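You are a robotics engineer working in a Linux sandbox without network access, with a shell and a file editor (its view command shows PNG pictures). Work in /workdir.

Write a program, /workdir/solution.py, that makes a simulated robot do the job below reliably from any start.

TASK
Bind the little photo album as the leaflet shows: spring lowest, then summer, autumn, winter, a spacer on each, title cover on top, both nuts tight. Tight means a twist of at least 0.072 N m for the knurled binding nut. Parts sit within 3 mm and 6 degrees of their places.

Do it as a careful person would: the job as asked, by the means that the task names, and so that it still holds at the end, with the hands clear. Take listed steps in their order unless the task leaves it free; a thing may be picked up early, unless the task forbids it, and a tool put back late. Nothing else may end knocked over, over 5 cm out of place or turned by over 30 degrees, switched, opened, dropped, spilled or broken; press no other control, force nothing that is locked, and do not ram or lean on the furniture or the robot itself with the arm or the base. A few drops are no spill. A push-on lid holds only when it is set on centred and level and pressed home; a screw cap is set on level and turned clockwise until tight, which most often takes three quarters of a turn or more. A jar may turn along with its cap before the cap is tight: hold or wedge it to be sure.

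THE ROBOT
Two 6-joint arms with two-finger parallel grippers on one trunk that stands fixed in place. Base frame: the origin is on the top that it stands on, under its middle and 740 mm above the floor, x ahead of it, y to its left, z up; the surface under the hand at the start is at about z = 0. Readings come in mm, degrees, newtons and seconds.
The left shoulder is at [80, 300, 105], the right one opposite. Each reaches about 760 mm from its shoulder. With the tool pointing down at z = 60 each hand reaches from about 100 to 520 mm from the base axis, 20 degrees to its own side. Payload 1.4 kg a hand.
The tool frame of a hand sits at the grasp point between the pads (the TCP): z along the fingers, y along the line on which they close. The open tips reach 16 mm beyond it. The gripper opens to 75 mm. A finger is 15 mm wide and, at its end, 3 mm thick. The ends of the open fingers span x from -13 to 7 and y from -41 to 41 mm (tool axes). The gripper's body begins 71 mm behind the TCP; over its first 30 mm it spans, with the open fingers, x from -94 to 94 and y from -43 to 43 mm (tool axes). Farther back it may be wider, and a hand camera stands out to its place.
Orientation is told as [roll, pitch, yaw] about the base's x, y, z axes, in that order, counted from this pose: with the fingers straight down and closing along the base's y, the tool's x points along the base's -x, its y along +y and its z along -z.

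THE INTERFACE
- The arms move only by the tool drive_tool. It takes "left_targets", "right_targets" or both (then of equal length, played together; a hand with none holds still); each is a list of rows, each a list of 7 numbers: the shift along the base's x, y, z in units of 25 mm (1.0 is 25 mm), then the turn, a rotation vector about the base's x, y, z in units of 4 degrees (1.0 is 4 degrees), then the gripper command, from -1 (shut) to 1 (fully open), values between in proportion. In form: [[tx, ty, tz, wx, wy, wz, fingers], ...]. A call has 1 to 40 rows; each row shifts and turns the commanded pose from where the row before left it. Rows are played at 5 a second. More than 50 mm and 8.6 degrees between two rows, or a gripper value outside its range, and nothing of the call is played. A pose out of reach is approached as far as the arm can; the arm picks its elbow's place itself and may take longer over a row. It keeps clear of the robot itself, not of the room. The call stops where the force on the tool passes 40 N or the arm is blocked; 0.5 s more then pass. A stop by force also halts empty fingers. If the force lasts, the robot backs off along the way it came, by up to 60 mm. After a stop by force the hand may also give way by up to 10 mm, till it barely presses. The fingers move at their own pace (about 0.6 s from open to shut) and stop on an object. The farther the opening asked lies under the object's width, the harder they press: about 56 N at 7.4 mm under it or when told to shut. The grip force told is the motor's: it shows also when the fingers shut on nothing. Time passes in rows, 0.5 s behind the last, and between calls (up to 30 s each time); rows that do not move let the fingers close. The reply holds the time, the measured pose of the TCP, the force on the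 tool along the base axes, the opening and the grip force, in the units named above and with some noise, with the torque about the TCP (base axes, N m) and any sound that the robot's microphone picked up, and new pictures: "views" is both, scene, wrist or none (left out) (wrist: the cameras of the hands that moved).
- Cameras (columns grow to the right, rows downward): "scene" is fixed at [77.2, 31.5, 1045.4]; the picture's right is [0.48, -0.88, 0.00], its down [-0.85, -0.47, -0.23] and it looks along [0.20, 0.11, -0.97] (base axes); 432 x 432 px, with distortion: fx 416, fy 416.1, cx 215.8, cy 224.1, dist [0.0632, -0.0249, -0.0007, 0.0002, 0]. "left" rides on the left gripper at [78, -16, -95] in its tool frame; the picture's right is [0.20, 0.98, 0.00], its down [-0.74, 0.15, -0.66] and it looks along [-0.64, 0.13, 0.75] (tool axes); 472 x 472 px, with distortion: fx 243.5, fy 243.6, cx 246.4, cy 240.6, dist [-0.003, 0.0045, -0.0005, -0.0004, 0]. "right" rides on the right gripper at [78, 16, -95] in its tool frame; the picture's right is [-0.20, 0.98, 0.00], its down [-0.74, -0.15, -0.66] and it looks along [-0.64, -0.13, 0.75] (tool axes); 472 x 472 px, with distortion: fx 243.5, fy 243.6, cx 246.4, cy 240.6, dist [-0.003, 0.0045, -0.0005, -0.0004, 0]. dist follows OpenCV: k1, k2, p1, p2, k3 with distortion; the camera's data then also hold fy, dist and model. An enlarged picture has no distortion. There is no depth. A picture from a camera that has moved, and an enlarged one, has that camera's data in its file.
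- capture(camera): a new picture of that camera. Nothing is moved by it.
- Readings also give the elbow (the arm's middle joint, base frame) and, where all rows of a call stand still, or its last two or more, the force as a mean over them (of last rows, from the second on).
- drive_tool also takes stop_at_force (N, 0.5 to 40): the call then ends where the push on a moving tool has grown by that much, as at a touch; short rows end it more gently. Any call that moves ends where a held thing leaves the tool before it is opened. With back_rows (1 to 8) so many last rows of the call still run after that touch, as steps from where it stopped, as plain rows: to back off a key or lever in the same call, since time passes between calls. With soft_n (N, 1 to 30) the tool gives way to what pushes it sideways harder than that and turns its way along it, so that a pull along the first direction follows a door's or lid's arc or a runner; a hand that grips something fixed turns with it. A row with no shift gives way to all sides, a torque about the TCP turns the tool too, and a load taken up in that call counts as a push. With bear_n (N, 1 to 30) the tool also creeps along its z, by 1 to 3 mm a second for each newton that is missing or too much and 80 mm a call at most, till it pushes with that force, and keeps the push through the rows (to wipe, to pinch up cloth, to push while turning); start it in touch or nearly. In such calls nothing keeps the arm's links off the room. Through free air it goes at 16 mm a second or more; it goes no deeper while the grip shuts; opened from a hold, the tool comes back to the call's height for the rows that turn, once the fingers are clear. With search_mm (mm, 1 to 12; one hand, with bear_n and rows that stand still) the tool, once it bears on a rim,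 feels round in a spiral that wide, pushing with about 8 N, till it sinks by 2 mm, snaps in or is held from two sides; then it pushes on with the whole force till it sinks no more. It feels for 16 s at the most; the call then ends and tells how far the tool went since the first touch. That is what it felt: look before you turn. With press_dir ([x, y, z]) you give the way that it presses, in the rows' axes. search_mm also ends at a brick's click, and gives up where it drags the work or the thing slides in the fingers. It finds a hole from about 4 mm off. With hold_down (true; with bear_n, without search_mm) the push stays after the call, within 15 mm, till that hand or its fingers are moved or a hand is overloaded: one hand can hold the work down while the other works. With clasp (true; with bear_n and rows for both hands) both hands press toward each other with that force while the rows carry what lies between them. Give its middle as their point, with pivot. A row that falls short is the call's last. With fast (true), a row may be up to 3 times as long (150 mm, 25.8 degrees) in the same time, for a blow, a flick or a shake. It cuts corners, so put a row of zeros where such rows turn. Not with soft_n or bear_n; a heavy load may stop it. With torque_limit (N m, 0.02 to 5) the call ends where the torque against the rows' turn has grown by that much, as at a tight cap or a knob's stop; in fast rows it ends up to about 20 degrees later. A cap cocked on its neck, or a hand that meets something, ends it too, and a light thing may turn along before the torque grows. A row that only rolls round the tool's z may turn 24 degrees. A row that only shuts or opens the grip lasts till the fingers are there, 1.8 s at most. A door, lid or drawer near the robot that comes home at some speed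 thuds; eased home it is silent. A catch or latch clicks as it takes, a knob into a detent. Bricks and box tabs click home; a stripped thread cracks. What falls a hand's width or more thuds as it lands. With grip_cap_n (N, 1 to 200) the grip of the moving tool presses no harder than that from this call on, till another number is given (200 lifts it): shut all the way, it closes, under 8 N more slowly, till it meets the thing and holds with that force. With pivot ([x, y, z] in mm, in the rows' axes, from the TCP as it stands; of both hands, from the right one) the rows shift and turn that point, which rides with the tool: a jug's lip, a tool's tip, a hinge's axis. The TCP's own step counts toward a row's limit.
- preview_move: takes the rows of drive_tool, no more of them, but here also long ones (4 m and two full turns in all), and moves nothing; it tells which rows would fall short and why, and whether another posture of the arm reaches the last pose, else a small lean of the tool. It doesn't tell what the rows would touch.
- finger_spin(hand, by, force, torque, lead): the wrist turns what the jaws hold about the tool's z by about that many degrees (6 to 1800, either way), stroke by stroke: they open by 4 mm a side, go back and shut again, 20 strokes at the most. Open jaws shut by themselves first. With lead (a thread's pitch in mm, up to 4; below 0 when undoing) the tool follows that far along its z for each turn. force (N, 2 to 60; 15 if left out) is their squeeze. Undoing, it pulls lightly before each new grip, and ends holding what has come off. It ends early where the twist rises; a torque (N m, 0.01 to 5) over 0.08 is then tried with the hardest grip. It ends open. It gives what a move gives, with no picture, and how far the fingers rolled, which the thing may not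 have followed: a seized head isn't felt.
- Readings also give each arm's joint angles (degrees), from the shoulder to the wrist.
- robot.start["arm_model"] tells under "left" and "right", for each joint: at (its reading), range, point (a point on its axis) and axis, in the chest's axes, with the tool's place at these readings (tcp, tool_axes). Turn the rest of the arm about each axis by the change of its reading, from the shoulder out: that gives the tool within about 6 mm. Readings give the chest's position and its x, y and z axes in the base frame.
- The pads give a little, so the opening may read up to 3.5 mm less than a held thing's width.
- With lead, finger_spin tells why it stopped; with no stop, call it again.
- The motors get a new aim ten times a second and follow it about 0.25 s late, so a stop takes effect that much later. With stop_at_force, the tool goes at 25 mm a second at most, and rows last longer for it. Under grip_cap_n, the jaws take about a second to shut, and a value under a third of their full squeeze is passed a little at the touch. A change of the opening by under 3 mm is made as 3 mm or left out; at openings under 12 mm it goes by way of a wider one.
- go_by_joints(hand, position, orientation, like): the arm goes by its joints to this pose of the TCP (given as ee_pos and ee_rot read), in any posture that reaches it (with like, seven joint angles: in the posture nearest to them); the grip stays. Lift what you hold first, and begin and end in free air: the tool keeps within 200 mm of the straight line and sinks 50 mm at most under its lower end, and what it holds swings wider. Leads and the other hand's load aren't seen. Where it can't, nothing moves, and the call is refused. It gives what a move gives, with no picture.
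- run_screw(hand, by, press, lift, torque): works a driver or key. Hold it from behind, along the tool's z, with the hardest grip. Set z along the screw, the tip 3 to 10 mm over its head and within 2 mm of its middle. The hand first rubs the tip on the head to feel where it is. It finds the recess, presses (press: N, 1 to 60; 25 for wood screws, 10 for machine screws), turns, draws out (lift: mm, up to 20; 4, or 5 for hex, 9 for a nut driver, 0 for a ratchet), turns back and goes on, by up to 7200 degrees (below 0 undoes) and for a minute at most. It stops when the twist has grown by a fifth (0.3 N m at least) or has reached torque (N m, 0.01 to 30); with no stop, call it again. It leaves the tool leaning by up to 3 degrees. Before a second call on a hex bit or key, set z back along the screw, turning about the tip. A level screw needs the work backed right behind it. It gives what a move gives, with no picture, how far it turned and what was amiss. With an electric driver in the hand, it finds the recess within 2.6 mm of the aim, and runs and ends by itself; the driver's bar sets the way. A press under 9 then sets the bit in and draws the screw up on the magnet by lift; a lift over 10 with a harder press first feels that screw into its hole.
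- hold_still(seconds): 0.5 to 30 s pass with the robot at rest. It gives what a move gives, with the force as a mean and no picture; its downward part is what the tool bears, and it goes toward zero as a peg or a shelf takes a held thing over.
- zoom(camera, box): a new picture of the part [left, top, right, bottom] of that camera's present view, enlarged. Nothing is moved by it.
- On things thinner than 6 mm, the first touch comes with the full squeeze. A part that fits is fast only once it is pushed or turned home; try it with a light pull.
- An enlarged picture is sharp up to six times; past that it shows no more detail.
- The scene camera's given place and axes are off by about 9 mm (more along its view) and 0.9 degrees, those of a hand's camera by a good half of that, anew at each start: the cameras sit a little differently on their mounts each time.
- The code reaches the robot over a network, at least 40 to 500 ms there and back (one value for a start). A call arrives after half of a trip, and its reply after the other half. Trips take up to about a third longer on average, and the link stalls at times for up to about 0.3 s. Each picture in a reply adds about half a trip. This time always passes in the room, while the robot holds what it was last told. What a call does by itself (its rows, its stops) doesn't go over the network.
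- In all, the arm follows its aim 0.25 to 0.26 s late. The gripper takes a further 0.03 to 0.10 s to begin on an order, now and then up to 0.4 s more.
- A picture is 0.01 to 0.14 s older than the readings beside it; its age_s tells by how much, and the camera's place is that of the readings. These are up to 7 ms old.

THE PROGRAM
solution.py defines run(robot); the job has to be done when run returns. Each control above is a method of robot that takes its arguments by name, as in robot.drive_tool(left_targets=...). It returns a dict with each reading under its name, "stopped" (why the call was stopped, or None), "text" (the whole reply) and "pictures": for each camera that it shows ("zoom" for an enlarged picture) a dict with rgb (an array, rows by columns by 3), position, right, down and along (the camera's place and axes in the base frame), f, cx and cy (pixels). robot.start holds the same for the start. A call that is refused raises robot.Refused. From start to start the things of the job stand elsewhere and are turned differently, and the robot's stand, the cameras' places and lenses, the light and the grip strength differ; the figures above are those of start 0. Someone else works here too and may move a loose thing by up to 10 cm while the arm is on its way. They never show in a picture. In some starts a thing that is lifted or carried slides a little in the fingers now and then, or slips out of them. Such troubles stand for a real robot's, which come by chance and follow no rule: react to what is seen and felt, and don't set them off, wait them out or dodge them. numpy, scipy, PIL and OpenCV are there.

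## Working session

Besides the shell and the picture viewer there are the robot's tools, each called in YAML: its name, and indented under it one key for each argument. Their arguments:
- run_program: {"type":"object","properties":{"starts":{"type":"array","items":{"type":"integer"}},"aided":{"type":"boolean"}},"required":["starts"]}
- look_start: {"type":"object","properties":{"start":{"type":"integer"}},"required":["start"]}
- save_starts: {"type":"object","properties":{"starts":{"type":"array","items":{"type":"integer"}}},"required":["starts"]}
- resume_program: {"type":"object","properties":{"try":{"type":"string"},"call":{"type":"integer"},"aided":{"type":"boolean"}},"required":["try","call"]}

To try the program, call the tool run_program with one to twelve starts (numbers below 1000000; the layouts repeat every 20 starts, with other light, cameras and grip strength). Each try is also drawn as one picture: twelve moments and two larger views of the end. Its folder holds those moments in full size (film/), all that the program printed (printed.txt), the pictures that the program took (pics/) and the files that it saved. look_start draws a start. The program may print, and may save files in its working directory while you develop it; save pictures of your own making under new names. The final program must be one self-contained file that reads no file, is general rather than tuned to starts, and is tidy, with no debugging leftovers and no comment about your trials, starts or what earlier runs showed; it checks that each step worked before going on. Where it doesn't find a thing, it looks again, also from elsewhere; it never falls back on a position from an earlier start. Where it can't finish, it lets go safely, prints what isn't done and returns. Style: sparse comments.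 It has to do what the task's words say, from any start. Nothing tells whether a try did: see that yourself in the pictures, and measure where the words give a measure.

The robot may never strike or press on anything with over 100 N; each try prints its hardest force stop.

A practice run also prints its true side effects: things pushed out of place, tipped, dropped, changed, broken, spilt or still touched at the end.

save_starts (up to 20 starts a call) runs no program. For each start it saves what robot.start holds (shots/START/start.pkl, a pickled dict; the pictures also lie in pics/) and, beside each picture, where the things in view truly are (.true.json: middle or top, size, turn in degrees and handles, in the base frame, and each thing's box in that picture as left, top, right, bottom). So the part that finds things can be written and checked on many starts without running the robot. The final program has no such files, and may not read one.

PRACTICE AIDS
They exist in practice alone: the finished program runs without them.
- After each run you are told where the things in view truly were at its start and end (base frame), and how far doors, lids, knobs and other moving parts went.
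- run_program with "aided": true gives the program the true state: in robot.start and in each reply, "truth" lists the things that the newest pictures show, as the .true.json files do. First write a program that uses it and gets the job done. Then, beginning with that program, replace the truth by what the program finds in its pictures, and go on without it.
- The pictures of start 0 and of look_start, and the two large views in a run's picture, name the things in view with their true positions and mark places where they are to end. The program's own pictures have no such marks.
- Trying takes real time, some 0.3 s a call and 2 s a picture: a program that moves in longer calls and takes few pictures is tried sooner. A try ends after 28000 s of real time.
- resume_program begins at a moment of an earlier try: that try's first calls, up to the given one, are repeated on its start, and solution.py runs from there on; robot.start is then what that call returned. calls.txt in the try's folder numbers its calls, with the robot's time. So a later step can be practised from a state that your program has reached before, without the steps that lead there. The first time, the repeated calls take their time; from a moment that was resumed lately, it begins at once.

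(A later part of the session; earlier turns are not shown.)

```bash
cd /workdir && wc -l src/*.py && grep -n "found winter\|plan\b" runs/040_start67/trace.txt | head -30; tail -30 runs/040_start67/trace.txt
```

```text
   123 src/a_head.py
   168 src/b_view.py
    68 src/c_jig.py
   114 src/d_parts.py
   131 src/e_nuts.py
   282 src/f_arm.py
   247 src/g_cell.py
   200 src/h_stack.py
   357 src/i_nuts.py
    52 src/j_run.py
    75 src/t_base.py
    30 src/t_dev.py
    46 src/t_exp2.py
    15 src/t_exp3.py
    44 src/t_nutdata.py
    32 src/t_run.py
    90 src/t_stage1.py
    15 src/x_nut.py
    38 src/x_nut2.py
    18 src/x_prev.py
  2145 total
30:   found winter 27 [  51.05  113.66   20.88   -0.46   -0.57 -173.93] 2.2 ([0.83, 1.0, 0.63], 0.11)
33:plan spring right (90, 0, 0, np.float64(13.912016651765384))
66:plan spacer right (90, 15, 0, np.float64(12.573611352561016))
104:plan summer left (-90, 8, 0, np.float64(11.75780630073892))
149:plan spacer right (90, 8, 0, np.float64(11.034566730239874))
182:plan autumn right (90, 0, 0, np.float64(13.912016651765384))
216:plan autumn right (90, 0, 0, np.float64(13.912016651765384))
250:plan spacer right (90, 0, 0, np.float64(10.613230886892552))
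   jig 110 ([190, 178], [67, 30], 1.0, 0.06) [-0.36  0.35 -0.26  0.02  0.03  0.01]
   offset [ 0.08 -0.45 49.84  0.23  0.08  0.1 ] [-0.4 -0.5  0.5]
      step -1.25 [283.82 -37.18  44.04] [ 1.2 -0.8  0.3]
      step -1.25 [283.9  -37.05  43.52] [-0.4  0.2  0.1]
      step -1.25 [283.88 -36.72  41.07] [ 1.1 -1.1  0.2]
      step -1.25 [283.96 -36.09  40.45] [-0.1 -0.3  0.3]
      step -1.25 [282.97 -37.05  37.68] [-0.8 -0.3 -0.3]
      step -2 [283.   -36.85  35.77] [0.7 0.  0.7]
      step -2 [282.99 -36.93  34.65] [ 0.9 -0.1  1.3]
   in hand 111 ([0.94, 1.0], 0.15) [-0.1  -0.02  0.03 -0.34 -0.47 -0.27]
   jig 112 ([190, 176], [62, 29], 1.0, 0.06) [-0.07  0.1   0.2   0.04 -0.02 -0.01]
   offset [-0.72 -0.3  39.28 -0.15 -0.37 -0.07] [ 0.9 -0.1  1.3]
   jig 113 ([211, 202], [66, 33], 0.97, 0.06) [-1.1  -0.03  0.78  0.02 -0.01  0.06]
   seated 114 ([1.0, 1.0], 0.06) [-0.48  0.11  0.13 -0.48  0.04  0.04]
   height 0.12921275624492523
STATE 316 7
Traceback (most recent call last):
  File "solution.py", line 1739, in run
    step()
    ~~~~^^
  File "solution.py", line 1331, in stack
    arm, grip = self.plan_grip(kind, part, layer)
                ~~~~~~~~~~~~~~^^^^^^^^^^^^^^^^^^^
  File "solution.py", line 1169, in plan_grip
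    raise Failed(f"the {kind} is out of reach")
<run_path>.Failed: the winter is out of reach

   detour [106. 107. 109. 110. 111. 113. 114. 116. 113. 102.  91.  81.  71.  62.  53.  45.  37.  30.  23.  16.  10.   5.  -0.  -5.  -9. -12. -14. -16. -16. -16. -14. -11.  -8.  -3.   2.   8.  15.  23.  31.
  39.]
USAGE 25 s 195 MB
```

```bash
cd /workdir && cat src/i_nuts.py src/j_run.py
```

```text
NUT_GRIP_N, NUT_OPEN, NUT_DEPTH = 15, 26, 2.5
TIGHT_GRIP_N, TIGHT_NM, STROKE = 45, 0.14, 95
RELAYS = [(-58, -168), (70, -165), (70, -65), (70, 35), (-58, 40)]
NUT_HELD = np.array([1.5, 1.5, 1.5, 3, 3, 0.1])
ON_THREAD = np.array([0.5, 0.5, 4, 1, 1, 0.1])
FINGER_ENDS = np.array([[x, y, -h] for h in (0, 3, 6, 9) for x in np.linspace(7.5, -7 - 0.4 * h, 4)
                        for y in (-17, -12, -7, 7, 12, 17)])
MAT_BORDER = 4.0
ON_TIP_Z, SEATED_Z = POST_Z + NUT_H / 2, POST_Z + NUT_H / 2 - 3
LEANS = (0, 15, -15, 30, -30, 35, -35)
FLIP = frame(R=turn((180, 0, 0)))
UPRIGHT, FLAT, INVERTED = range(3)


def falls(top):
    """How a nut comes to rest when let go with its top that way, and how many degrees it falls."""
    tilt = np.degrees(np.arccos(np.clip(top[2], -1, 1)))
    rest = UPRIGHT if tilt < 38 else FLAT if tilt < 122 else INVERTED
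    return rest, abs(tilt - 90 * rest)


def middle_height(top):
    return NUT_H / 2 * abs(top[2]) + NUT_R * np.hypot(top[0], top[1])


class Binder(Stacker):
    """Screws the nuts on the posts. A nut's z points to the end that is taken for its top."""

    def top_end(self, view, nut):
        """Both ends look alike, but a nut that has toppled off a board points away from it."""
        beside = [[apply(nut, (0, y, sign * z)) * [1, 1, 0] + [0, 0, MAT_Z] for y in (-8, 0, 8) for z in (18, 22, 26)]
                  for sign in (-1, 1)]
        behind, before = is_blue(view.at(np.array([view.pixels(np.array(points)) for points in beside]))).mean(1)
        vote = nut[2, 2] if stands(nut) else behind - before
        if self.last_nut is not None:
            vote += (3 if apart(nut, self.last_nut) < 30 else 0.2) * nut[:3, 2] @ self.last_nut[:3, 2]
        self.last_nut = nut if vote > 0 else nut @ FLIP
        print("   top", round(vote, 2), behind, before, self.last_nut[:3, 2])  #D
        return self.last_nut

    def inspect(self, rough):
        """A nut's pose from a close look, and that picture."""
        fits = []
        for skip in (0, 2, 5):
            arm = self.approach(rough[:3, 3], (190, 230, 280), skip, 30)
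            view = arm and arm.look(rough[:3, 3], 2.5)
            middle = arm and spot_near(view, rough, 30)
            if middle is not None:
                fits.append((*pose_nut(view, middle), view))
                print("inspect", view.n, getattr(view, "info", None), (inv(self.jig) @ fits[-1][0])[:3, 3], round(fits[-1][1], 2), view.alt[:4])  #D
            elif skip and not fits:
                raise Lost(rough)
            if fits and fits[-1][1] > 0.7:
                break
        nut, share, view = max(fits, key=lambda fit: fit[1])
        if share < 0.55:
            self.not_nuts.append(rough)
            raise Lost(rough)
        return self.top_end(view, nut), view

    def crowding(self, view, nut, tools):
        """For each grip, how far the open fingers come too near a board's edge, a block, a post or the other nut."""
        half, step = 45, 0.75
        points, rgb, seen = view.from_above(np.r_[nut[:2, 3], MAT_Z], half, step)
        mat = cv2.morphologyEx(np.uint8(is_blue(rgb) & seen), cv2.MORPH_OPEN, np.ones((3, 3), np.uint8))
        to_board = step * cv2.distanceTransform(1 - mat, cv2.DIST_L2, 5) - MAT_BORDER
        others = [other[:3, 3] for other in self.known["nut"]] + list(apply(self.jig, POSTS))
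        costs = []
        for tool in tools:
            fingers = apply(tool, FINGER_ENDS)
            i, j = np.rint((fingers - points[0, 0])[:, :2] / step).astype(int).T
            if nut[2, 3] < 11.5:
                cost = 12 * np.max((2.5 - to_board[i, j]) * (fingers[:, 2] < MAT_Z + 2), initial=0)
            else:
                cost = 15 * ((to_board[i, j] > 2 - MAT_BORDER) & seen[i, j]).mean() * (nut[2, 3] < 25)
            gap = min(np.linalg.norm((fingers - other)[:, :2], axis=1).min() for other in others)
            costs.append(cost + 12 * max(0, NUT_R + 2 - gap))
        return costs

    def relay_pose(self, arm, screwer, held):
        """The tool's pose that leaves the held nut on the mat as nearly upright as can be, and how it will rest."""
        options = []
        for (x, y), swing, lean in itertools.product(RELAYS, range(-120, 121, 30), LEANS):
            spot = apply(self.jig, (x, y, MAT_Z))
            R = hand(arm.azimuth(spot) + swing, lean)
            top = R @ held[:3, 2]
            tool = frame(spot + [0, 0, middle_height(top)] - R @ held[:3, 3], R)
            rest, fall = falls(top)
            cost = 100 * rest + fall + 0.1 * abs(lean) + 0.05 * abs(swing) + 0.01 * apart(tool, arm.tool())
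            cost += 0.2 * max(0, 260 - np.linalg.norm(spot - screwer.base))
            options.append((cost, len(options), tool, rest, spot, np.degrees(np.arctan2(top[1], top[0]))))
        for _, _, tool, rest, spot, toward in sorted(options):
            regrips = [hand(toward + 180, 30), hand(toward, -30)] if rest == FLAT else [hand(screwer.azimuth(spot) + 60)]
            if all(np.linalg.norm(other[:3, 3] - spot) > 45 for other in self.known["nut"]) \
                    and self.ease(arm, [tool]) > 5 \
                    and any(self.ease(screwer, [frame(spot + [0, 0, 3], R)]) > 8 for R in regrips):
                return tool, rest
        return None, None

    def plan_nut(self, view, nut, screwer, failed):
        """The arm and grip for a nut, and whether it can go straight to the post."""
        grips, axis = [], np.degrees(np.arctan2(nut[1, 2], nut[0, 2]))
        for arm in self.arms:
            azimuth = arm.azimuth(nut[:3, 3])
            yaws = azimuth + np.arange(-105, 106, 15) if stands(nut) else axis + np.arange(0, 360, 90)
            for yaw, lean, aside in itertools.product(yaws, LEANS[:5], (0,) if stands(nut) else (0, 3, -3)):
                tool = frame(nut[:3, 3] + aside * nut[:3, 2], hand(yaw, lean)) @ frame((0, 0, NUT_DEPTH))
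                rest = min(falls(hand(0, to) @ (inv(tool) @ nut)[:3, 2])[0] for to in LEANS)
                direct = nut[2, 2] > 0.7 and lean == 0 and arm is screwer
                cost = 30 * (rest + 1 - direct) + 0.2 * abs(lean) + 2 * abs(aside)
                cost += 0.04 * abs(wrap(yaw - azimuth)) + 8 * (lean < 0) * stands(nut)
                cost += sum(25 * (apart(tool, f) < 8 and np.linalg.norm(turn_of(tool @ inv(f))) < 20) for f in failed)
                grips.append((cost, arm, tool, direct, rest))
        costs = np.array([grip[0] for grip in grips]) + self.crowding(view, nut, [grip[2] for grip in grips])
        for k in np.argsort(costs):
            _, arm, tool, direct, rest = grips[k]
            if self.ease(arm, [tool, tool @ frame((0, 0, -30))]) > 3 \
                    and (direct or self.relay_pose(arm, screwer, inv(tool) @ nut)[1] == rest):
                print("plan nut", arm.side, round(grips[k][0]), round(costs[k]), round(yaw_of(tool)), round(180 - tilt_of(tool)), (inv(tool) @ nut)[:3, 2:].T.ravel(), direct, rest)  #D
                return arm, tool, direct
        raise Failed("a nut is out of reach")

    def refit_nut(self, arm, nut, slack, error_mm):
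        view = arm.look(nut[:3, 3], 3)
        pose, share = fit_nut(view, nut, slack, error_mm)
        print("   nut", view.n, getattr(view, "info", None), (pose - nut)[:3, 3], round(tilt_of(pose), 1), round(share, 2))  #D
        return pose, share

    def pick_nut(self, arm, nut, tool):
        """Takes the nut; gives its pose in the tool's frame."""
        slack, offset = STANDING if stands(nut) else LYING, (tool - nut)[:3, 3]
        arm.grip = 0.5
        self.travel(arm, tool @ frame((0, 0, -30)))
        view = arm.look(nut[:3, 3], 2.5)
        places, middle = [nut[:3, 3]], spot_near(view, nut, 25)
        if middle is not None:
            places.append(view.pose[:3, 3] + unit(middle - view.pose[:3, 3]) * apart(view.pose, nut))
        fits = [fit_nut(view, frame(place, nut[:3, :3]), slack, 4) for place in places]
        seen, share = max(fits, key=lambda fit: fit[1])
        print("   nut", view.n, getattr(view, "info", None), (seen - nut)[:3, 3], round(share, 2))  #D
        if share < 0.55:
            raise Lost(nut)
        if not stands(nut):
            tool = level((0, 0, 0), wrap(2 * (yaw_of(seen) - yaw_of(nut))) / 2) @ tool
        nut, tool = seen, frame(seen[:3, 3] + offset, tool[:3, :3])
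        arm.grip = 2 * NUT_OPEN / OPEN - 1
        arm.settle(tool @ frame((0, 0, -14)), 1.5)
        if apart(arm.tool(), tool) > 20 or np.linalg.norm(turn_of(tool @ inv(arm.tool()))) > 5:
            raise Lost(nut)
        for k in range(5):
            seen, share = self.refit_nut(arm, nut, slack / 2, 2.5)
            if share < 0.4:
                raise Lost(nut)
            nut, tool = seen, frame(seen[:3, 3] + offset, tool[:3, :3])
            error = (inv(tool) @ arm.tool())[:3, 3]
            print("   grip error", error, turn_of(inv(tool) @ arm.tool()))  #D
            if (np.abs(error) < np.array([0.9, 1.5, 1.0]) + 0.2 * k).all():
                break
            if np.linalg.norm(error[:2]) > 3.5:
                arm.settle(tool @ frame((0, 0, -14)), 1.5)
            arm.settle(tool, 0.8)
        else:
            raise Lost(nut)
        if not arm.grasp(2 * NUT_R - 0.5, NUT_GRIP_N):
            raise Lost(nut)
        arm.source = arm.tool()
        held = inv(arm.source) @ nut
        arm.move(up(arm.source, 25), 6)
        return self.nut_in_hand(arm, held)

    def nut_in_hand(self, arm, held):
        view = arm.look((arm.tool() @ held)[:3, 3], 4)
        for error_mm in (1.5, 4):
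            pose, share = fit_nut(view, view.tool @ held, NUT_HELD * error_mm / 1.5, error_mm)
            print("   in hand", view.n, getattr(view, "info", None), (inv(view.tool) @ pose)[:3, 2:].T.ravel(), round(share, 2))  #D
            if share > 0.45:
                return inv(view.tool) @ pose
        raise Lost(view.tool)

    def relay(self, arm, screwer, held):
        """Sets the nut down on the jig's mat; gives its place."""
        tool, _ = self.relay_pose(arm, screwer, held)
        if tool is None:
            raise Lost(arm.tool())
        self.travel(arm, up(tool, 12))
        held = self.nut_in_hand(arm, held)
        self.last_nut = tool @ held
        tool = up(tool, MAT_Z + middle_height(self.last_nut[:3, 2]) - self.last_nut[2, 3])
        arm.settle(up(tool, -0.3), 1.2, 4)
        arm.fingers(NUT_OPEN + 4)
        arm.move(arm.tool() @ frame((0, 0, -30)), 6)
        arm.grip = 1.0
        return frame(self.last_nut[:3, 3] * [1, 1, 0] + [0, 0, MAT_Z + NUT_H / 2])

    def fetch(self, screwer, near, rough=None):
        """Gets a nut upright into that hand; gives its pose in the tool's frame."""
        failed = []
        for _ in range(16):
            rough = self.locate("nut", ["nut"], near) if rough is None else rough
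            self.forget("nut", rough)
            tool = None
            try:
                nut, view = self.inspect(rough)
                self.forget("nut", nut)
                arm, tool, direct = self.plan_nut(view, nut, screwer, failed)
                held = self.pick_nut(arm, nut, tool)
                if direct and held[2, 2] < -0.99:
                    return held
                rough = self.relay(arm, screwer, held)
            except Lost as lost:
                print("LOST nut", lost.near)  #D
                failed += [] if tool is None else [tool]
                near, rough = self.let_go(self.busy or screwer, lost.near), None
        raise Failed("no nut could be taken")

    def at_post(self, arm, post, z, yaw=STROKE):
        place = apply(self.jig, post + [0, 0, z])
        return frame(place, hand(arm.azimuth(place) + yaw))

    def screwer(self, post):
        """The arm that has most room to turn at the post."""
        def room(arm):
            tools = [self.at_post(arm, post, POST_Z, yaw) for yaw in (-STROKE, 0, STROKE)]
            return min(self.ease(arm, tools), 10) - 0.01 * np.linalg.norm(tools[0][:3, 3] - arm.base)
        return max(self.arms, key=room)

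    def heel(self):
        """A slight lean of the turning hand that keeps the album's far end down."""
        return turn(0.4 * self.jig[:3, 0])

    def aim(self, arm, held, jig, post):
        """The held nut's middle from the post's foot, and the line of sight, along which that is less sure."""
        held, view = self.nut_in_hand(arm, held), arm.look()
        if abs(held[2, 2]) < 0.985:
            raise Lost(view.tool)
        jig = self.track_jig(view, jig)
        middle, eye = (inv(jig) @ view.tool @ held)[:3, 3], (inv(jig) @ view.pose)[:3, 3]
        print("   aim", middle - post, arm.read("force"), round(180 - tilt_of(inv(jig) @ view.tool), 1))  #D
        return held, jig, middle - post, (eye - middle) / (eye - middle)[2]

    def hover(self, arm, held, jig, post, higher):
        """Brings the bore just over the post's tip; gives the tool's place at which they are in line."""
        upright = self.at_post(arm, post, ON_TIP_Z)[:3, :3]
        for k in range(7):
            held, jig, middle, ray = self.aim(arm, held, jig, post)
            miss = middle + higher * ray - [0, 0, ON_TIP_Z + 4]
            place = arm.tool()[:3, 3] - jig[:3, :3] @ miss
            if np.linalg.norm(miss[:2]) < 0.6 + 0.12 * k and abs(miss[2]) < 1.8:
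                return held, jig, place
            if miss[2] < -3.5:
                arm.plumb(arm.tool()[:3, 3], 3 - miss[2])
            else:
                arm.settle(frame(place, upright), 0.5, 4)
        raise Lost(arm.tool())

    def set_on(self, arm, held, post):
        """Presses the nut onto the post's tip and gives it half a turn; False if it slides past the thread."""
        jig, source, higher = self.jig, arm.source, 0.0
        self.travel(arm, self.at_post(arm, post, ON_TIP_Z + 12) @ frame(-held[:3, 3]))
        for _ in range(5):
            held, jig, place = self.hover(arm, held, jig, post, higher)
            lag = arm.land(place, 4, 5)
            arm.source = arm.tool()
            for turned in (False, True):
                held, jig, middle, ray = self.aim(arm, held, jig, post)
                threaded = middle - ray * (middle[:2] @ ray[:2]) / (ray[:2] @ ray[:2])
                centred = np.linalg.norm(threaded[:2]) < 1.1 + 0.5 * turned and abs(threaded[2] - middle[2] - higher) < 3
                print("   seat", threaded, lag)  #D
                if not centred or not SEATED_Z - 2.5 - turned < threaded[2] < SEATED_Z + 1.7:
                    break
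                if turned:
                    arm.drive([[0, 0, max(lag - 2, 0), 0, 0, 0], np.zeros(6)])
                    arm.fingers(NUT_OPEN)
                    return True
                arm.twist(arm.tool()[:3, 3], -STROKE, 0, self.heel(), torque_limit=TIGHT_NM)
            if turned:
                arm.twist(arm.tool()[:3, 3], STROKE)
            arm.plumb(arm.tool()[:3, 3], ON_TIP_Z + 5 - middle[2])
            arm.source = source
            if middle[2] + higher < SEATED_Z - 2:
                return False
            if middle[2] > ON_TIP_Z - 2:
                higher = np.clip(ON_TIP_Z - middle[2], -2, 2)
        raise Lost(arm.tool())

    def on_thread(self, arm, post, z):
        """Turns the open hand back; gives the nut's pose and its height if it sits on the post, else None."""
        tool = self.at_post(arm, post, z - NUT_DEPTH)
        if apart(arm.tool(), tool) > 10:
            arm.grip = 2 * NUT_OPEN / OPEN - 1
            self.travel(arm, up(tool, 22))
        else:
            place = arm.tool()[:3, 3]
            arm.twist(np.r_[place[:2], max(place[2], tool[2, 3])], STROKE)
        jig = self.track_jig(arm.look(), self.jig)
        for guess in (z, z - 2.5, z + 2.5):
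            nut, share = self.refit_nut(arm, jig @ frame(post + [0, 0, guess]), ON_THREAD, 3)
            offset = (inv(jig) @ nut)[:3, 3] - post
            print("   thread", offset, (arm.tool() - nut)[:3, 3], six_of(inv(self.jig) @ jig))  #D
            if share > 0.55 and np.linalg.norm(offset[:2]) < 2 and offset[2] < SEATED_Z + 2:
                return nut, offset[2]
        return None

    def screw(self, arm, post):
        """Turns the nut down stroke by stroke till, on the cover, its twist has stopped the hand twice."""
        home, z, stops = self.seat(len(ORDER) - 1)[2, 3] + NUT_H / 2, SEATED_Z, 0
        for stroke in range(24):
            seen = self.on_thread(arm, post, z)
            if seen is None:
                raise Lost(arm.tool())
            nut, z = seen
            if stops >= 2 and z < home + 2.5:
                return
            if stops >= 3 or stroke >= 8 and z > SEATED_Z - 1:
                raise Failed("a nut does not run down its thread")
            tool = frame(nut[:3, 3] - [0, 0, NUT_DEPTH], hand(arm.azimuth(nut[:3, 3]) + STROKE))
            if arm.tool()[2, 3] > POST_Z + 8:
                arm.settle(up(tool, 11), 1.5)
            arm.settle(tool, 1.1, 4)
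            arm.source = arm.tool()
            if not arm.grasp(2 * NUT_R - 0.5, TIGHT_GRIP_N if z < SEATED_Z - 1.5 else NUT_GRIP_N):
                raise Lost(nut)
            arm.twist(tool[:3, 3], -STROKE, 4.5, self.heel(), torque_limit=TIGHT_NM)
            stops = stops + 1 if "torque" in arm.stop else 0
            print("TURN", stroke, stops, round(wrap(yaw_of(arm.tool()) - yaw_of(tool))), arm.read("force"), arm.read("torque"))  #D
            arm.fingers(NUT_OPEN)
        raise Failed("a nut does not come tight")

    def put_on(self, arm, post, near):
        """Starts a nut on the post, turning it over if it does not catch."""
        rough = None
        for _ in range(4):
            held = self.fetch(arm, near, rough)
            if self.set_on(arm, held, post):
                return
            print("THROUGH")  #D
            rough = self.relay(arm, arm, held @ FLIP)
        raise Failed("a nut does not catch on its thread")

    def fasten(self, post):
        arm, near = self.screwer(post), None
        for _ in range(6):
            try:
                if near is None or self.on_thread(arm, post, SEATED_Z - 2) is None:
                    self.put_on(arm, post, near)
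                self.screw(arm, post)
                self.nutted += 1
                return self.let_go(arm, None)
            except Lost as lost:
                print("LOST at post", lost.near)  #D
                near = self.recover(lost)
        raise Failed("a nut could not be put on")

    def look_over(self):
        """Turning the nuts may swing the album's far end onto a block; it is wiped back."""
        if not self.is_home(self.busy, len(ORDER) - 1, False, -100, 1.2):
            raise Failed("the cover is not seen in its place")
def dump(**more):  #D
    LOG.flush(0); pickle.dump(more, LOG.out); LOG.out.flush()  #D
    u = __import__("resource").getrusage(0); print("USAGE", round(u.ru_utime + u.ru_stime), "s", u.ru_maxrss // 1024, "MB")  #D
class Spy:  #D
    def __init__(self, robot):  #D
        self.robot, self.start, self.n, self.Refused = robot, robot.start, 0, robot.Refused  #D
    def __getattr__(self, name):  #D
        def call(**k):  #D
            self.n += 1  #D
            return getattr(self.robot, name)(**k)  #D
        return call  #D
def save(b, robot, step):  #D
    d = dict(b.__dict__); d["busy"] = None if b.busy is None else b.arms.index(b.busy); d["step"] = step  #D
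    d["arms"] = [{k: v for k, v in a.__dict__.items() if k not in ("robot", "reading")} for a in b.arms]  #D
    pickle.dump(d, open(f"state_{robot.n}.pkl", "wb")); print("STATE", robot.n, step)  #D
RESUME = None  #D
def begin(robot):  #D
    if RESUME is None or robot.start["time"] < 1: return Binder(robot), 0  #D
    class R: pass  #D
    R.start = pickle.load(open(f"/workdir/shots/{int(RESUME[0].split('start')[1]) % 20}/start.pkl", "rb"))  #D
    b = Binder(R); d = pickle.load(open(f"/workdir/runs/{RESUME[0]}/state_{RESUME[1]}.pkl", "rb"))  #D
    for a, k in zip(b.arms, d.pop("arms")):  #D
        a.__dict__.update(k); a.robot = robot; a.take(robot.start)  #D
    d["busy"] = None if d["busy"] is None else b.arms[d["busy"]]  #D
    b.__dict__.update(d); robot.n = RESUME[1]  #D
    return b, d["step"]  #D
def run(robot):
    binder, troubles = Binder(robot), (Failed, Lost, robot.Refused)  #F
    robot = Spy(robot); (binder, first), troubles = begin(robot), (Failed, Lost, robot.Refused)  #D
    steps = [("calibration", binder.prepare)]
    steps += [(f"layer {k + 1} ({kind})", functools.partial(binder.stack, k)) for k, kind in enumerate(ORDER)]
    steps += [(f"nut {k + 1}", functools.partial(binder.fasten, post)) for k, post in enumerate(POSTS)]
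    steps += [("last check", binder.look_over)]
    for k, (_, step) in enumerate(steps):
        if k < first: continue  #D
        save(binder, robot, k)  #D
        try:
            step()
        except troubles as trouble:
            say("Not done:", ", ".join(name for name, _ in steps[k:]), "-", trouble)
            print(__import__("traceback").format_exc())  #D
            break
        except Exception: dump(jig=binder.jig); raise  #D
    else:
        say("The album is bound and both nuts are tight.")
    for arm in sorted(binder.arms, key=lambda arm: arm is not binder.busy):
        try:
            binder.let_go(arm, None)
            binder.park(arm)
        except troubles:
            say(f"The {arm.side} arm could not be parked.")
    dump(jig=binder.jig)  #D
```

```bash
cd /workdir && cat src/g_cell.py src/h_stack.py
```

```text
SAFE_Z = 80.0


class Cell:
    """Both arms at the table: getting about, calibrating and finding things."""

    def __init__(self, robot):
        self.arms = [Arm(robot, "left"), Arm(robot, "right")]
        self.jig, self.busy, self.surveyed = None, None, []
        self.known = {kind: [] for kind in [*TINTS, "nut"]}
        self.nutted, self.not_nuts, self.last_nut = 0, [], None

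    def clearance(self, arm, q):
        """The hand's room to its arm's foot, the table, the album, the leaflet, the walls and what may hang there."""
        balls = arm.bulk(q)
        foot = np.interp(balls[:4, 2], (130, 180), (70, 38)) + balls[:4, 3]
        least = (np.linalg.norm(balls[:4, :2] - arm.base[:2], axis=1) - foot).min()
        for jig in [level((300, y, 0), 0) for y in (-110, 250)] if self.jig is None else [self.jig]:
            x, y, z = apply(inv(jig), balls[:, :3]).T
            side = np.abs(y + 63)
            album = np.max([np.abs(x) - 30, side - 78, z - 46], 0)
            leaflet = np.maximum((205 + 0.55 * z - x) * 0.87, side - 215)
            walls = (635 - x - side) * 0.7 - np.interp((635 - x + side) * 0.7, (750, 950), (0, 100))
            least = min(least, (np.min([z - 15, album, leaflet, walls], 0) - balls[:, 3]).min())
        return least

    def ease(self, arm, tools):
        """The least margin to the joints' limits at and above these poses; below zero if one is barred."""
        least = 99.0
        for tool in tools + [up(tool, SAFE_Z + 5 - tool[2, 3]) for tool in tools]:
            q, margin = arm.solve(tool)
            if margin < 0 or self.clearance(arm, q) < 3:
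                return -1.0
            least = min(least, margin)
        return least

    def vantages(self, arm, point, distance, swings=(0, 45, -45, 90, -90), slant=0):
        found = []
        for swing, lean in itertools.product(swings, (-10, 5, 20, 35, 50)):
            R = hand(arm.azimuth(point) + swing, lean)
            camera = frame(R=R) @ inv(arm.tips)
            ray = camera[:3, :3] @ unit([0, -0.42, 1])
            tool = frame(point - distance * ray - camera[:3, 3], R)
            if tool[2, 3] < 65 or np.linalg.norm(tool[:2, 3] - arm.base[:2]) < 150:
                continue
            q, margin = arm.solve(tool)
            if margin > 4 and self.clearance(arm, q) > 15:
                found.append((abs(np.degrees(np.arccos(-ray[2])) - slant) + 0.08 * abs(swing), tool))
        return [tool for _, tool in sorted(found, key=lambda f: f[0])]

    def rise(self, arm, height=SAFE_Z):
        at = arm.tool()
        while at[2, 3] < height - 6 and arm.solve(up(at, height - at[2, 3]), arm.q)[1] < 0:
            height -= 8
        if at[2, 3] < height - 6:
            arm.move(up(at, height - at[2, 3]), 14)

    def cross(self, arm, goal):
        """Goes to a pose in free air, drawing the arm in first if the straight way is tight."""
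        gaps = [self.clearance(arm, q) for q in arm.route(goal)]
        stops = [goal]
        if min(gaps) < min(gaps[0], gaps[-1], 3) - 4:
            print("   detour", np.round(gaps))  #D
            stops = [self.drawn_in(arm, arm.azimuth(pose[:3, 3])) for pose in (arm.tool(), goal)] + stops
        for stop in stops:
            if not arm.move(stop, 20):
                raise Lost(arm.tool())

    def drawn_in(self, arm, azimuth):
        return frame(arm.base + turn((0, 0, azimuth)) @ [210, 0, 150], hand(azimuth, 15))

    def travel(self, arm, goal):
        """Up, across and down, with the other arm out of the way."""
        if self.busy not in (None, arm):
            self.park(self.busy)
        self.busy, at = arm, arm.tool()
        if np.linalg.norm((goal - at)[:2, 3]) > 20 or np.linalg.norm(turn_of(goal @ inv(at))) > 12:
            self.rise(arm)
            self.cross(arm, up(goal, max(0, SAFE_Z - goal[2, 3])))
        if apart(arm.tool(), goal) > (3 if goal[2, 3] < SAFE_Z else 15):
            arm.move(goal, 12)

    def park(self, arm):
        for azimuth in np.sign(arm.base[1]) * np.array([60, 45, 30, 15, 0, -10]):
            pose = self.drawn_in(arm, azimuth)
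            q, margin = arm.solve(pose)
            if margin > 2 and self.clearance(arm, q) > 30:
                break
        self.rise(arm)
        if apart(arm.tool(), pose) > 30:
            self.cross(arm, pose)
        self.busy = None if self.busy is arm else self.busy

    def let_go(self, arm, near):
        """Puts what the hand holds back where it was taken, opens and rises; tells where to look for it."""
        try:
            if arm.load and apart(arm.tool(), arm.source) > 8:
                self.travel(arm, up(arm.source, 10))
                arm.settle(up(arm.source, 0.5), 1.5)
                near = arm.source[:3, 3]
        except Lost as lost:
            near = lost.near
        arm.fingers(min(OPEN, arm.read("grip_width") + 14))
        self.rise(arm)
        arm.fingers(OPEN)
        return near

    def sight(self, arm, view, search=False):
        """Adds the camera's true pose, as the jig tells it, to the arm's calibration."""
        seen = find_jig(view) if search else fit_jig(view, self.jig, (14, 8, 5, 3, 2, 1.5))
        print("sight", view.n, arm.side, getattr(view, "info", None), None if seen is None or self.jig is None else six_of(inv(self.jig) @ seen))  #D
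        if seen is None:
            return False
        if self.jig is None:
            self.jig = level(seen[:3, 3] * [1, 1, 0], yaw_of(seen))
        arm.sightings.append((view.q, self.jig @ inv(seen) @ view.pose))
        arm.calibrate()
        return True

    def calibrate(self, arm):
        side = np.sign(arm.base[1])
        rows = (-63, -63 + side * 70, -63 + side * 140)
        spots = [np.array([320, side * y, 0]) for y in (80, 250, -80)]
        if self.jig is not None:
            spots = [apply(self.jig, (20, y, 0)) for y in rows] + spots
        for spot in spots:
            poses = self.vantages(arm, spot, 330)
            if poses:
                self.travel(arm, poses[0])
                if self.sight(arm, arm.look(), True):
                    break
        else:
            raise Failed("the jig was not found")
        self.park(self.arms[arm is self.arms[0]])
        close = []
        for swing, distance, x in ((0, 230, 50), (50, 260, -10), (90, 210, 20), (-50, 260, 60), (-90, 210, 0),
                                   (0, 300, 10)):
            for y in rows:
                poses = self.vantages(arm, apply(self.jig, (x, y, 0)), distance, (swing,))
                if poses:
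                    self.travel(arm, poses[0])
                    self.sight(arm, arm.look())
                    close.append(arm.look(arm.tool()[:3, 3], 2))
                    break
        for azimuth in side * np.array([60, 30, 0, -30]) if len(arm.sightings) >= 3 else ():
            if arm.measure_tips(close):
                return
            pose = self.drawn_in(arm, azimuth)
            if self.ease(arm, [pose]) > 2:
                self.travel(arm, pose)
                close.append(arm.look(arm.tool()[:3, 3], 2))
        raise Failed(f"the {arm.side} arm could not be calibrated")

    def prepare(self):
        self.park(self.arms[1])
        for arm in self.arms:
            self.calibrate(arm)

    def note(self, kind, pose):
        self.forget(kind, pose)
        self.known[kind].append(pose)

    def forget(self, kind, pose):
        self.known[kind] = [p for p in self.known[kind] if kind in ("spacer", "nut") and apart(p, pose) > 12]

    def scan(self, view, kind, centre, half, z):
        """Parts of this kind that lie round the centre with their top near z, but not on the stack."""
        found = []
        for score, guess in spot_parts(view, kind, np.r_[centre[:2], z], half):
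            pose, share = fit_part(view, kind, guess, np.array([3, 3, 4, 1.5, 1.5, 4]))
            stacked = np.linalg.norm((pose - self.jig)[:2, 3]) < 15 and pose[2, 3] < POST_Z - 2
            if share > (0.82 if kind == "spacer" else 0.72) and abs(pose[2, 3] - z) < 7 and not stacked:
                print("   found", kind, view.n, six_of(inv(self.jig) @ pose), round(float(score), 2), view.info)  #D
                if all(apart(pose, other) > 12 for other in found):
                    found.append(pose)
                if kind != "spacer":
                    break
        return found

    def hide_posts(self, view, jig, spare):
        for k, post in enumerate(POSTS):
            r, top = (NUT_R + spare, POST_Z + 5 + 2 * spare) if k < self.nutted else (4, POST_Z)
            view.hide(apply(jig, post + np.array(list(itertools.product((-r, r), (-r, r), (33 - spare, top))))))

    def scan_nuts(self, view):
        """Rough places of what may be loose nuts."""
        def over_album(middle):
            x, y, _ = apply(inv(self.jig), middle)
            return abs(x) < HALF_WIDTH + 2 and abs(y + 63) < PAGE_LENGTH / 2 + 2

        self.hide_posts(view, self.jig, 4)
        found = [frame(middle) for z in (12, 41) for middle in spot_nuts(view, z) if over_album(middle) == (z > 30)]
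        print("   nuts", view.n, [(inv(self.jig) @ nut)[:3, 3].round() for nut in found])  #D
        return [nut for nut in found if (inv(self.jig) @ nut)[0, 3] < 235
                and all(apart(nut, other) > 12 for other in self.not_nuts)]

    def approach(self, spot, distances, skip=0, slant=0):
        """Brings a hand's camera to one of the best vantages of a spot and gives that arm."""
        arms = sorted(self.arms, key=lambda arm: np.linalg.norm(spot - arm.base) - 60 * (arm is self.busy))
        for arm, distance in itertools.product(arms, distances):
            poses = self.vantages(arm, spot, distance, slant=slant)
            if poses:
                self.travel(arm, poses[skip % len(poses)])
                return arm
        return None

    def recover(self, lost):
        """Lets go, and finds the jig anew if the trouble was there; tells where to look for the thing."""
        near = self.let_go(self.busy, lost.near) if self.busy else lost.near
        if np.linalg.norm(lost.near[:2] - self.jig[:2, 3]) < 70:
            arm = self.approach(apply(self.jig, (20, -63, 0)), (300, 260, 340))
            seen = arm and find_jig(arm.look())
            print("   refind", None if seen is None else six_of(inv(self.jig) @ seen))  #D
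            if seen is not None and np.linalg.norm(six_of(inv(self.jig) @ seen) * [1, 1, 0, 0, 0, 2.5]) > 4:
                self.jig = level(seen[:3, 3] * [1, 1, 0], yaw_of(seen))
        return near

    def survey(self, spot, kinds, sought, skip):
        """Looks at a spot on the table and notes what lies round it; the sought thing may lie at any height."""
        arm = self.approach(spot, (300, 260, 340), skip)
        view = arm and arm.look()
        for kind in kinds if arm else ():
            for z in (REST_Z, MAT_Z, 0, 28, 40) if kind == sought else (REST_Z,):
                found = self.scan_nuts(view) if kind == "nut" else self.scan(view, kind, spot, 200, z + THICK[kind])
                for pose in found:
                    self.note(kind, pose)
                if found or kind == "nut":
                    break

    def locate(self, kind, wanted, near=None):
        """Where a thing of this kind lies; looks about till one is seen."""
        spots = [(60, -63), (20, -340), (20, 220), (-60, -300), (110, -340), (-60, 220), (120, 220),
                 (-90, -63), (20, -200), (20, 90), (20, -460), (20, 340)]
        spots = [apply(self.jig, (x, y, 0)) for x, y in spots]
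        if near is not None:
            self.known[kind] = []
            spots = [near * [1, 1, 0]] * 2 + sorted(spots, key=lambda spot: np.linalg.norm(spot - near))
        else:
            spots.sort(key=lambda spot: sum(np.linalg.norm(spot - s) < 1 for s in self.surveyed))
        for spot in spots * 2:
            if self.known[kind]:
                return min(self.known[kind], key=lambda pose: apart(pose, self.jig if near is None else frame(near)))
            visits = sum(np.linalg.norm(spot - s) < 1 for s in self.surveyed)
            self.surveyed.append(spot)
            self.survey(spot, [k for k in wanted if k in ("spacer", "nut") or not self.known[k]],
                        kind if near is not None or visits else None, 2 * visits)
        raise Failed(f"no {kind} was found")
PART_GRIP_N = 18
ON_REST = np.array([5, 5, 4, 1.5, 1.5, 4])
IN_HAND = np.array([2, 4, 3, 6, 3, 3])
ON_POSTS = np.array([1, 1, 4, 1, 1, 1.5])


class Stacker(Cell):
    """Puts the pages, spacers and the cover on the posts."""

    def seat(self, layer):
        """The layer's pose in the jig's frame."""
        return frame((0, 0, COVER_Z + sum(THICK[kind] for kind in ORDER[:layer + 1])))

    def plan_grip(self, kind, part, layer):
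        """The arm and the tool's pose on the part that reach both its place and the posts."""
        options = []
        for arm, yaw, lean, back in itertools.product(self.arms, (-90, 90), (0, 8, 15, 22, 30, -8, -15, -22),
                                                      (0,) if kind == "spacer" else (0, 20, 40, 60)):
            cost = 0.25 * abs(lean) + 0.3 * back
            if options and cost - 12 > min(options)[0]:
                continue
            grip = frame((0, -back, -THICK[kind] / 2), hand(yaw, lean)) @ frame((0, 0, 3.5))
            margin = self.ease(arm, [part @ grip, self.jig @ self.seat(layer) @ grip])
            if margin > 3:
                options.append((cost - min(margin, 12), len(options), arm, grip))
                options[-1] += ((yaw, lean, back, margin),)  #D
        if not options:
            raise Failed(f"the {kind} is out of reach")
        print("plan", kind, min(options)[2].side, min(options)[4])  #D
        return min(options)[2:4]

    def refit(self, view, kind, part):
        pose, share = fit_part(view, kind, part, ON_REST, 5)
        print("   refit", view.n, view.info, six_of(inv(part) @ pose))  #D
        if share > 0.65:
            return pose
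        for pose in self.scan(view, kind, part[:3, 3], 110, part[2, 3]):
            if apart(pose, part) < 20:
                flipped = kind == "spacer" and abs(wrap(yaw_of(pose) - yaw_of(part))) > 90
                return pose @ level((0, 0, 0), 180 * flipped)
        raise Lost(part)

    def pick(self, arm, kind, part, grip):
        """Takes the part by its long edges; gives its pose in the tool's frame."""
        arm.grip = 0.9
        self.travel(arm, up(part @ grip, 35))
        part = self.refit(arm.look(), kind, part)
        arm.move(up(part @ grip, 10), 8)
        for _ in range(4):
            part = self.refit(arm.look(part[:3, 3], between=True), kind, part)
            error = six_of(inv(part) @ arm.tool() @ inv(grip))
            print("   grip error", error)  #D
            if (np.abs(error) < [1.5, 2, 0.9, 2, 1.5, 1.5]).all():
                break
            if np.linalg.norm(error[:2]) > 4:
                arm.settle(up(part @ grip, 10), 2)
            arm.settle(part @ grip, 0.9)
        if not arm.grasp(2 * HALF_WIDTH, PART_GRIP_N):
            raise Lost(part)
        arm.source = arm.tool()
        held = inv(arm.source) @ part
        arm.move(up(arm.source, 25), 6)
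        return self.in_hand(arm, kind, held)

    def in_hand(self, arm, kind, held, holes=True):
        view = arm.look((arm.tool() @ held)[:3, 3], between=True)
        for error_mm, enough in ((2, 0.65), (5, 0.65), (9, 0.65), (0.5, 0.4)):
            pose, share = fit_part(view, kind, view.tool @ held, IN_HAND * error_mm / 4, error_mm, holes)
            print("   in hand", view.n, view.info, six_of(inv(view.tool @ held) @ pose))  #D
            if share > enough:
                return inv(view.tool) @ pose
        raise Lost(view.tool)

    def track_jig(self, view, jig):
        """The jig's pose as this picture shows it, free of the arm's errors."""
        for reaches in ((3, 2, 1.5), (8, 5, 3, 2, 1.5), (20, 12, 8, 5, 3, 2, 1.5)):
            seen = fit_jig(view, jig, reaches)
            print("   jig", view.n, getattr(view, "info", None), None if seen is None else six_of(inv(jig) @ seen))  #D
            if seen is not None:
                return seen
        raise Lost(view.tool)

    def observe(self, arm, kind, held, jig):
        holes = (inv(jig) @ arm.tool() @ held)[2, 3] > POST_Z + THICK[kind] + 0.5
        held, view = self.in_hand(arm, kind, held, bool(holes)), arm.look()
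        view.hide(apply(view.tool @ held, corners(kind, 2)))
        jig = self.track_jig(view, jig)
        offset = six_of(inv(jig) @ view.tool @ held)
        print("   offset", offset, arm.read("force"))  #D
        return held, jig, offset

    def thread(self, arm, kind, held):
        """Brings the holes over the posts and eases them onto the tips; gives the part's grip and its pose there."""
        jig, touch, hovers, pushes = self.jig, POST_Z + THICK[kind], 0, 0
        self.travel(arm, up(jig, touch + 16) @ inv(held))
        for _ in range(30):
            held, jig, offset = self.observe(arm, kind, held, jig)
            gap, miss = offset[2] - touch, np.linalg.norm(offset[:2]) + abs(offset[5]) * 0.3
            over = jig @ shift([0, 0, touch + 4, *np.clip(offset[3:5], -1, 1), 0]) @ inv(held)
            if gap < -2.5 and miss < 2:
                return held, up(over, -touch - 4)
            if gap > 6.5 or gap > 1.5 and miss > 1 + 0.4 * hovers:
                arm.settle(over, 0.7, 4)
                hovers += 1
            elif pushes >= 4 or miss > 3.5:
                arm.plumb(arm.tool()[:3, 3], max(4.5 - gap, 0))
                hovers = pushes = 0
            else:
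                if not pushes or abs(gap) > 0.8:
                    arm.land(over[:3, 3], 4.3, 4, 8.5)
                if arm.tool()[2, 3] > over[2, 3] - 5.2:
                    arm.rub(over[:3, 3])
                pushes += 1
        raise Lost(arm.tool())

    def lower(self, arm, layer, held, foot):
        """Slides the part down the posts as far as the fingers' ends allow, and lets go."""
        tips = apply(inv(held), [[6, 0, 0], [-6, 0, 0]])[:, 2].min()
        low = self.seat(layer)[2, 3] + max(0, -tips - THICK[ORDER[layer]]) + 0.5
        for _ in range(4):
            z = (arm.tool() - foot)[2, 3]
            if z < low + 1.2:
                break
            arm.nudge(up(foot, max(low, z - 14)), 0.9)
        arm.fingers(68)
        arm.move(up(arm.tool(), POST_Z + 12 - arm.tool()[2, 3]), 8)

    def on_posts(self, arm, layer):
        """The layer's pose on the jig if the posts are seen to pass through it, else None."""
        kind, seat, view = ORDER[layer], self.seat(layer), arm.look()
        try:
            jig = self.track_jig(view, self.jig)
        except Lost:
            return None
        if self.nutted:
            self.hide_posts(view, jig, 0)
        else:
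            view = arm.look((jig @ seat)[:3, 3])
        for lift in (0, 5, 10, 16):
            if seat[2, 3] + lift < POST_Z:
                pose, share = fit_part(view, kind, jig @ up(seat, lift), ON_POSTS * (3 if lift else 1), 3, False)
                offset = six_of(inv(jig @ seat) @ pose)
                print("   seated", view.n, view.info, offset)  #D
                if share > 0.7 and np.linalg.norm(offset[:2]) < 2.5 and abs(offset[5]) < 3.5 and offset[2] > -1.5:
                    return inv(jig) @ pose
        return None

    def press(self, arm, point, slide):
        """Pushes lightly on a point of the jig's frame with the shut fingers, and slides them along its x."""
        tools = [self.jig @ frame(point, hand(yaw)) @ frame((4, 0, 0)) for yaw in (0, 30, -30, 60, -60)]
        tool = max(tools, key=lambda tool: self.ease(arm, [tool]))
        self.travel(arm, up(tool, POST_Z + 20 - tool[2, 3]))
        arm.fingers(0)
        arm.settle(up(tool, 6), 1.5)
        lag = arm.land(tool[:3, 3], 0, 4)
        way = np.r_[self.jig[:3, 0] * slide / 8, 0, 0, 0]
        arm.drive([way] * 8 + [0 * way] * 2 + [-0.3 * way] * 4 + [[0, 0, lag / 2, 0, 0, 0]] * 2)
        arm.move(up(arm.tool(), POST_Z + 20 - tool[2, 3]), 8)
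        arm.fingers(68)

    def is_home(self, arm, layer, above, along=0.0, play=2.5):
        """Checks that the layer lies on the stack, from elsewhere if need be, and presses it down if it is high."""
        others = self.vantages(arm, apply(self.jig, (0, along / 2, 25)), 190, (0, 60, -60))[:2]
        for pose in [None] * above + others:
            if pose is not None:
                self.travel(arm, pose)
            for presses in range(3):
                seen = self.on_posts(arm, layer)
                if seen is None:
                    break
                point = apply(seen, (0, along, 0))
                print("   height", point[2] - self.seat(layer)[2, 3])  #D
                if point[2] < self.seat(layer)[2, 3] + play + (presses == 2):
                    return True
                self.press(arm, point, (max(0, -point[0]) + 6 + 2 * presses) * (along < 0))
                if pose is not None:
                    self.travel(arm, pose)
        return False

    def stack(self, layer):
        kind, near, arm, carried = ORDER[layer], None, None, False
        for _ in range(7):
            try:
                if carried and self.is_home(arm, layer, False):
                    return
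                part = self.locate(kind, set(ORDER[layer:]), near)
                self.forget(kind, part)
                if kind == "spacer" and abs(wrap(yaw_of(part) - yaw_of(self.jig))) > 90:
                    part = part @ level((0, 0, 0), 180)
                arm, grip = self.plan_grip(kind, part, layer)
                held = self.pick(arm, kind, part, grip)
                carried = True
                self.lower(arm, layer, *self.thread(arm, kind, held))
                if self.is_home(arm, layer, True):
                    return
                raise Lost(self.jig)
            except Lost as lost:
                print("LOST", kind, lost.near)  #D
                near = self.recover(lost)
        raise Failed(f"the {kind} could not be put on")
```

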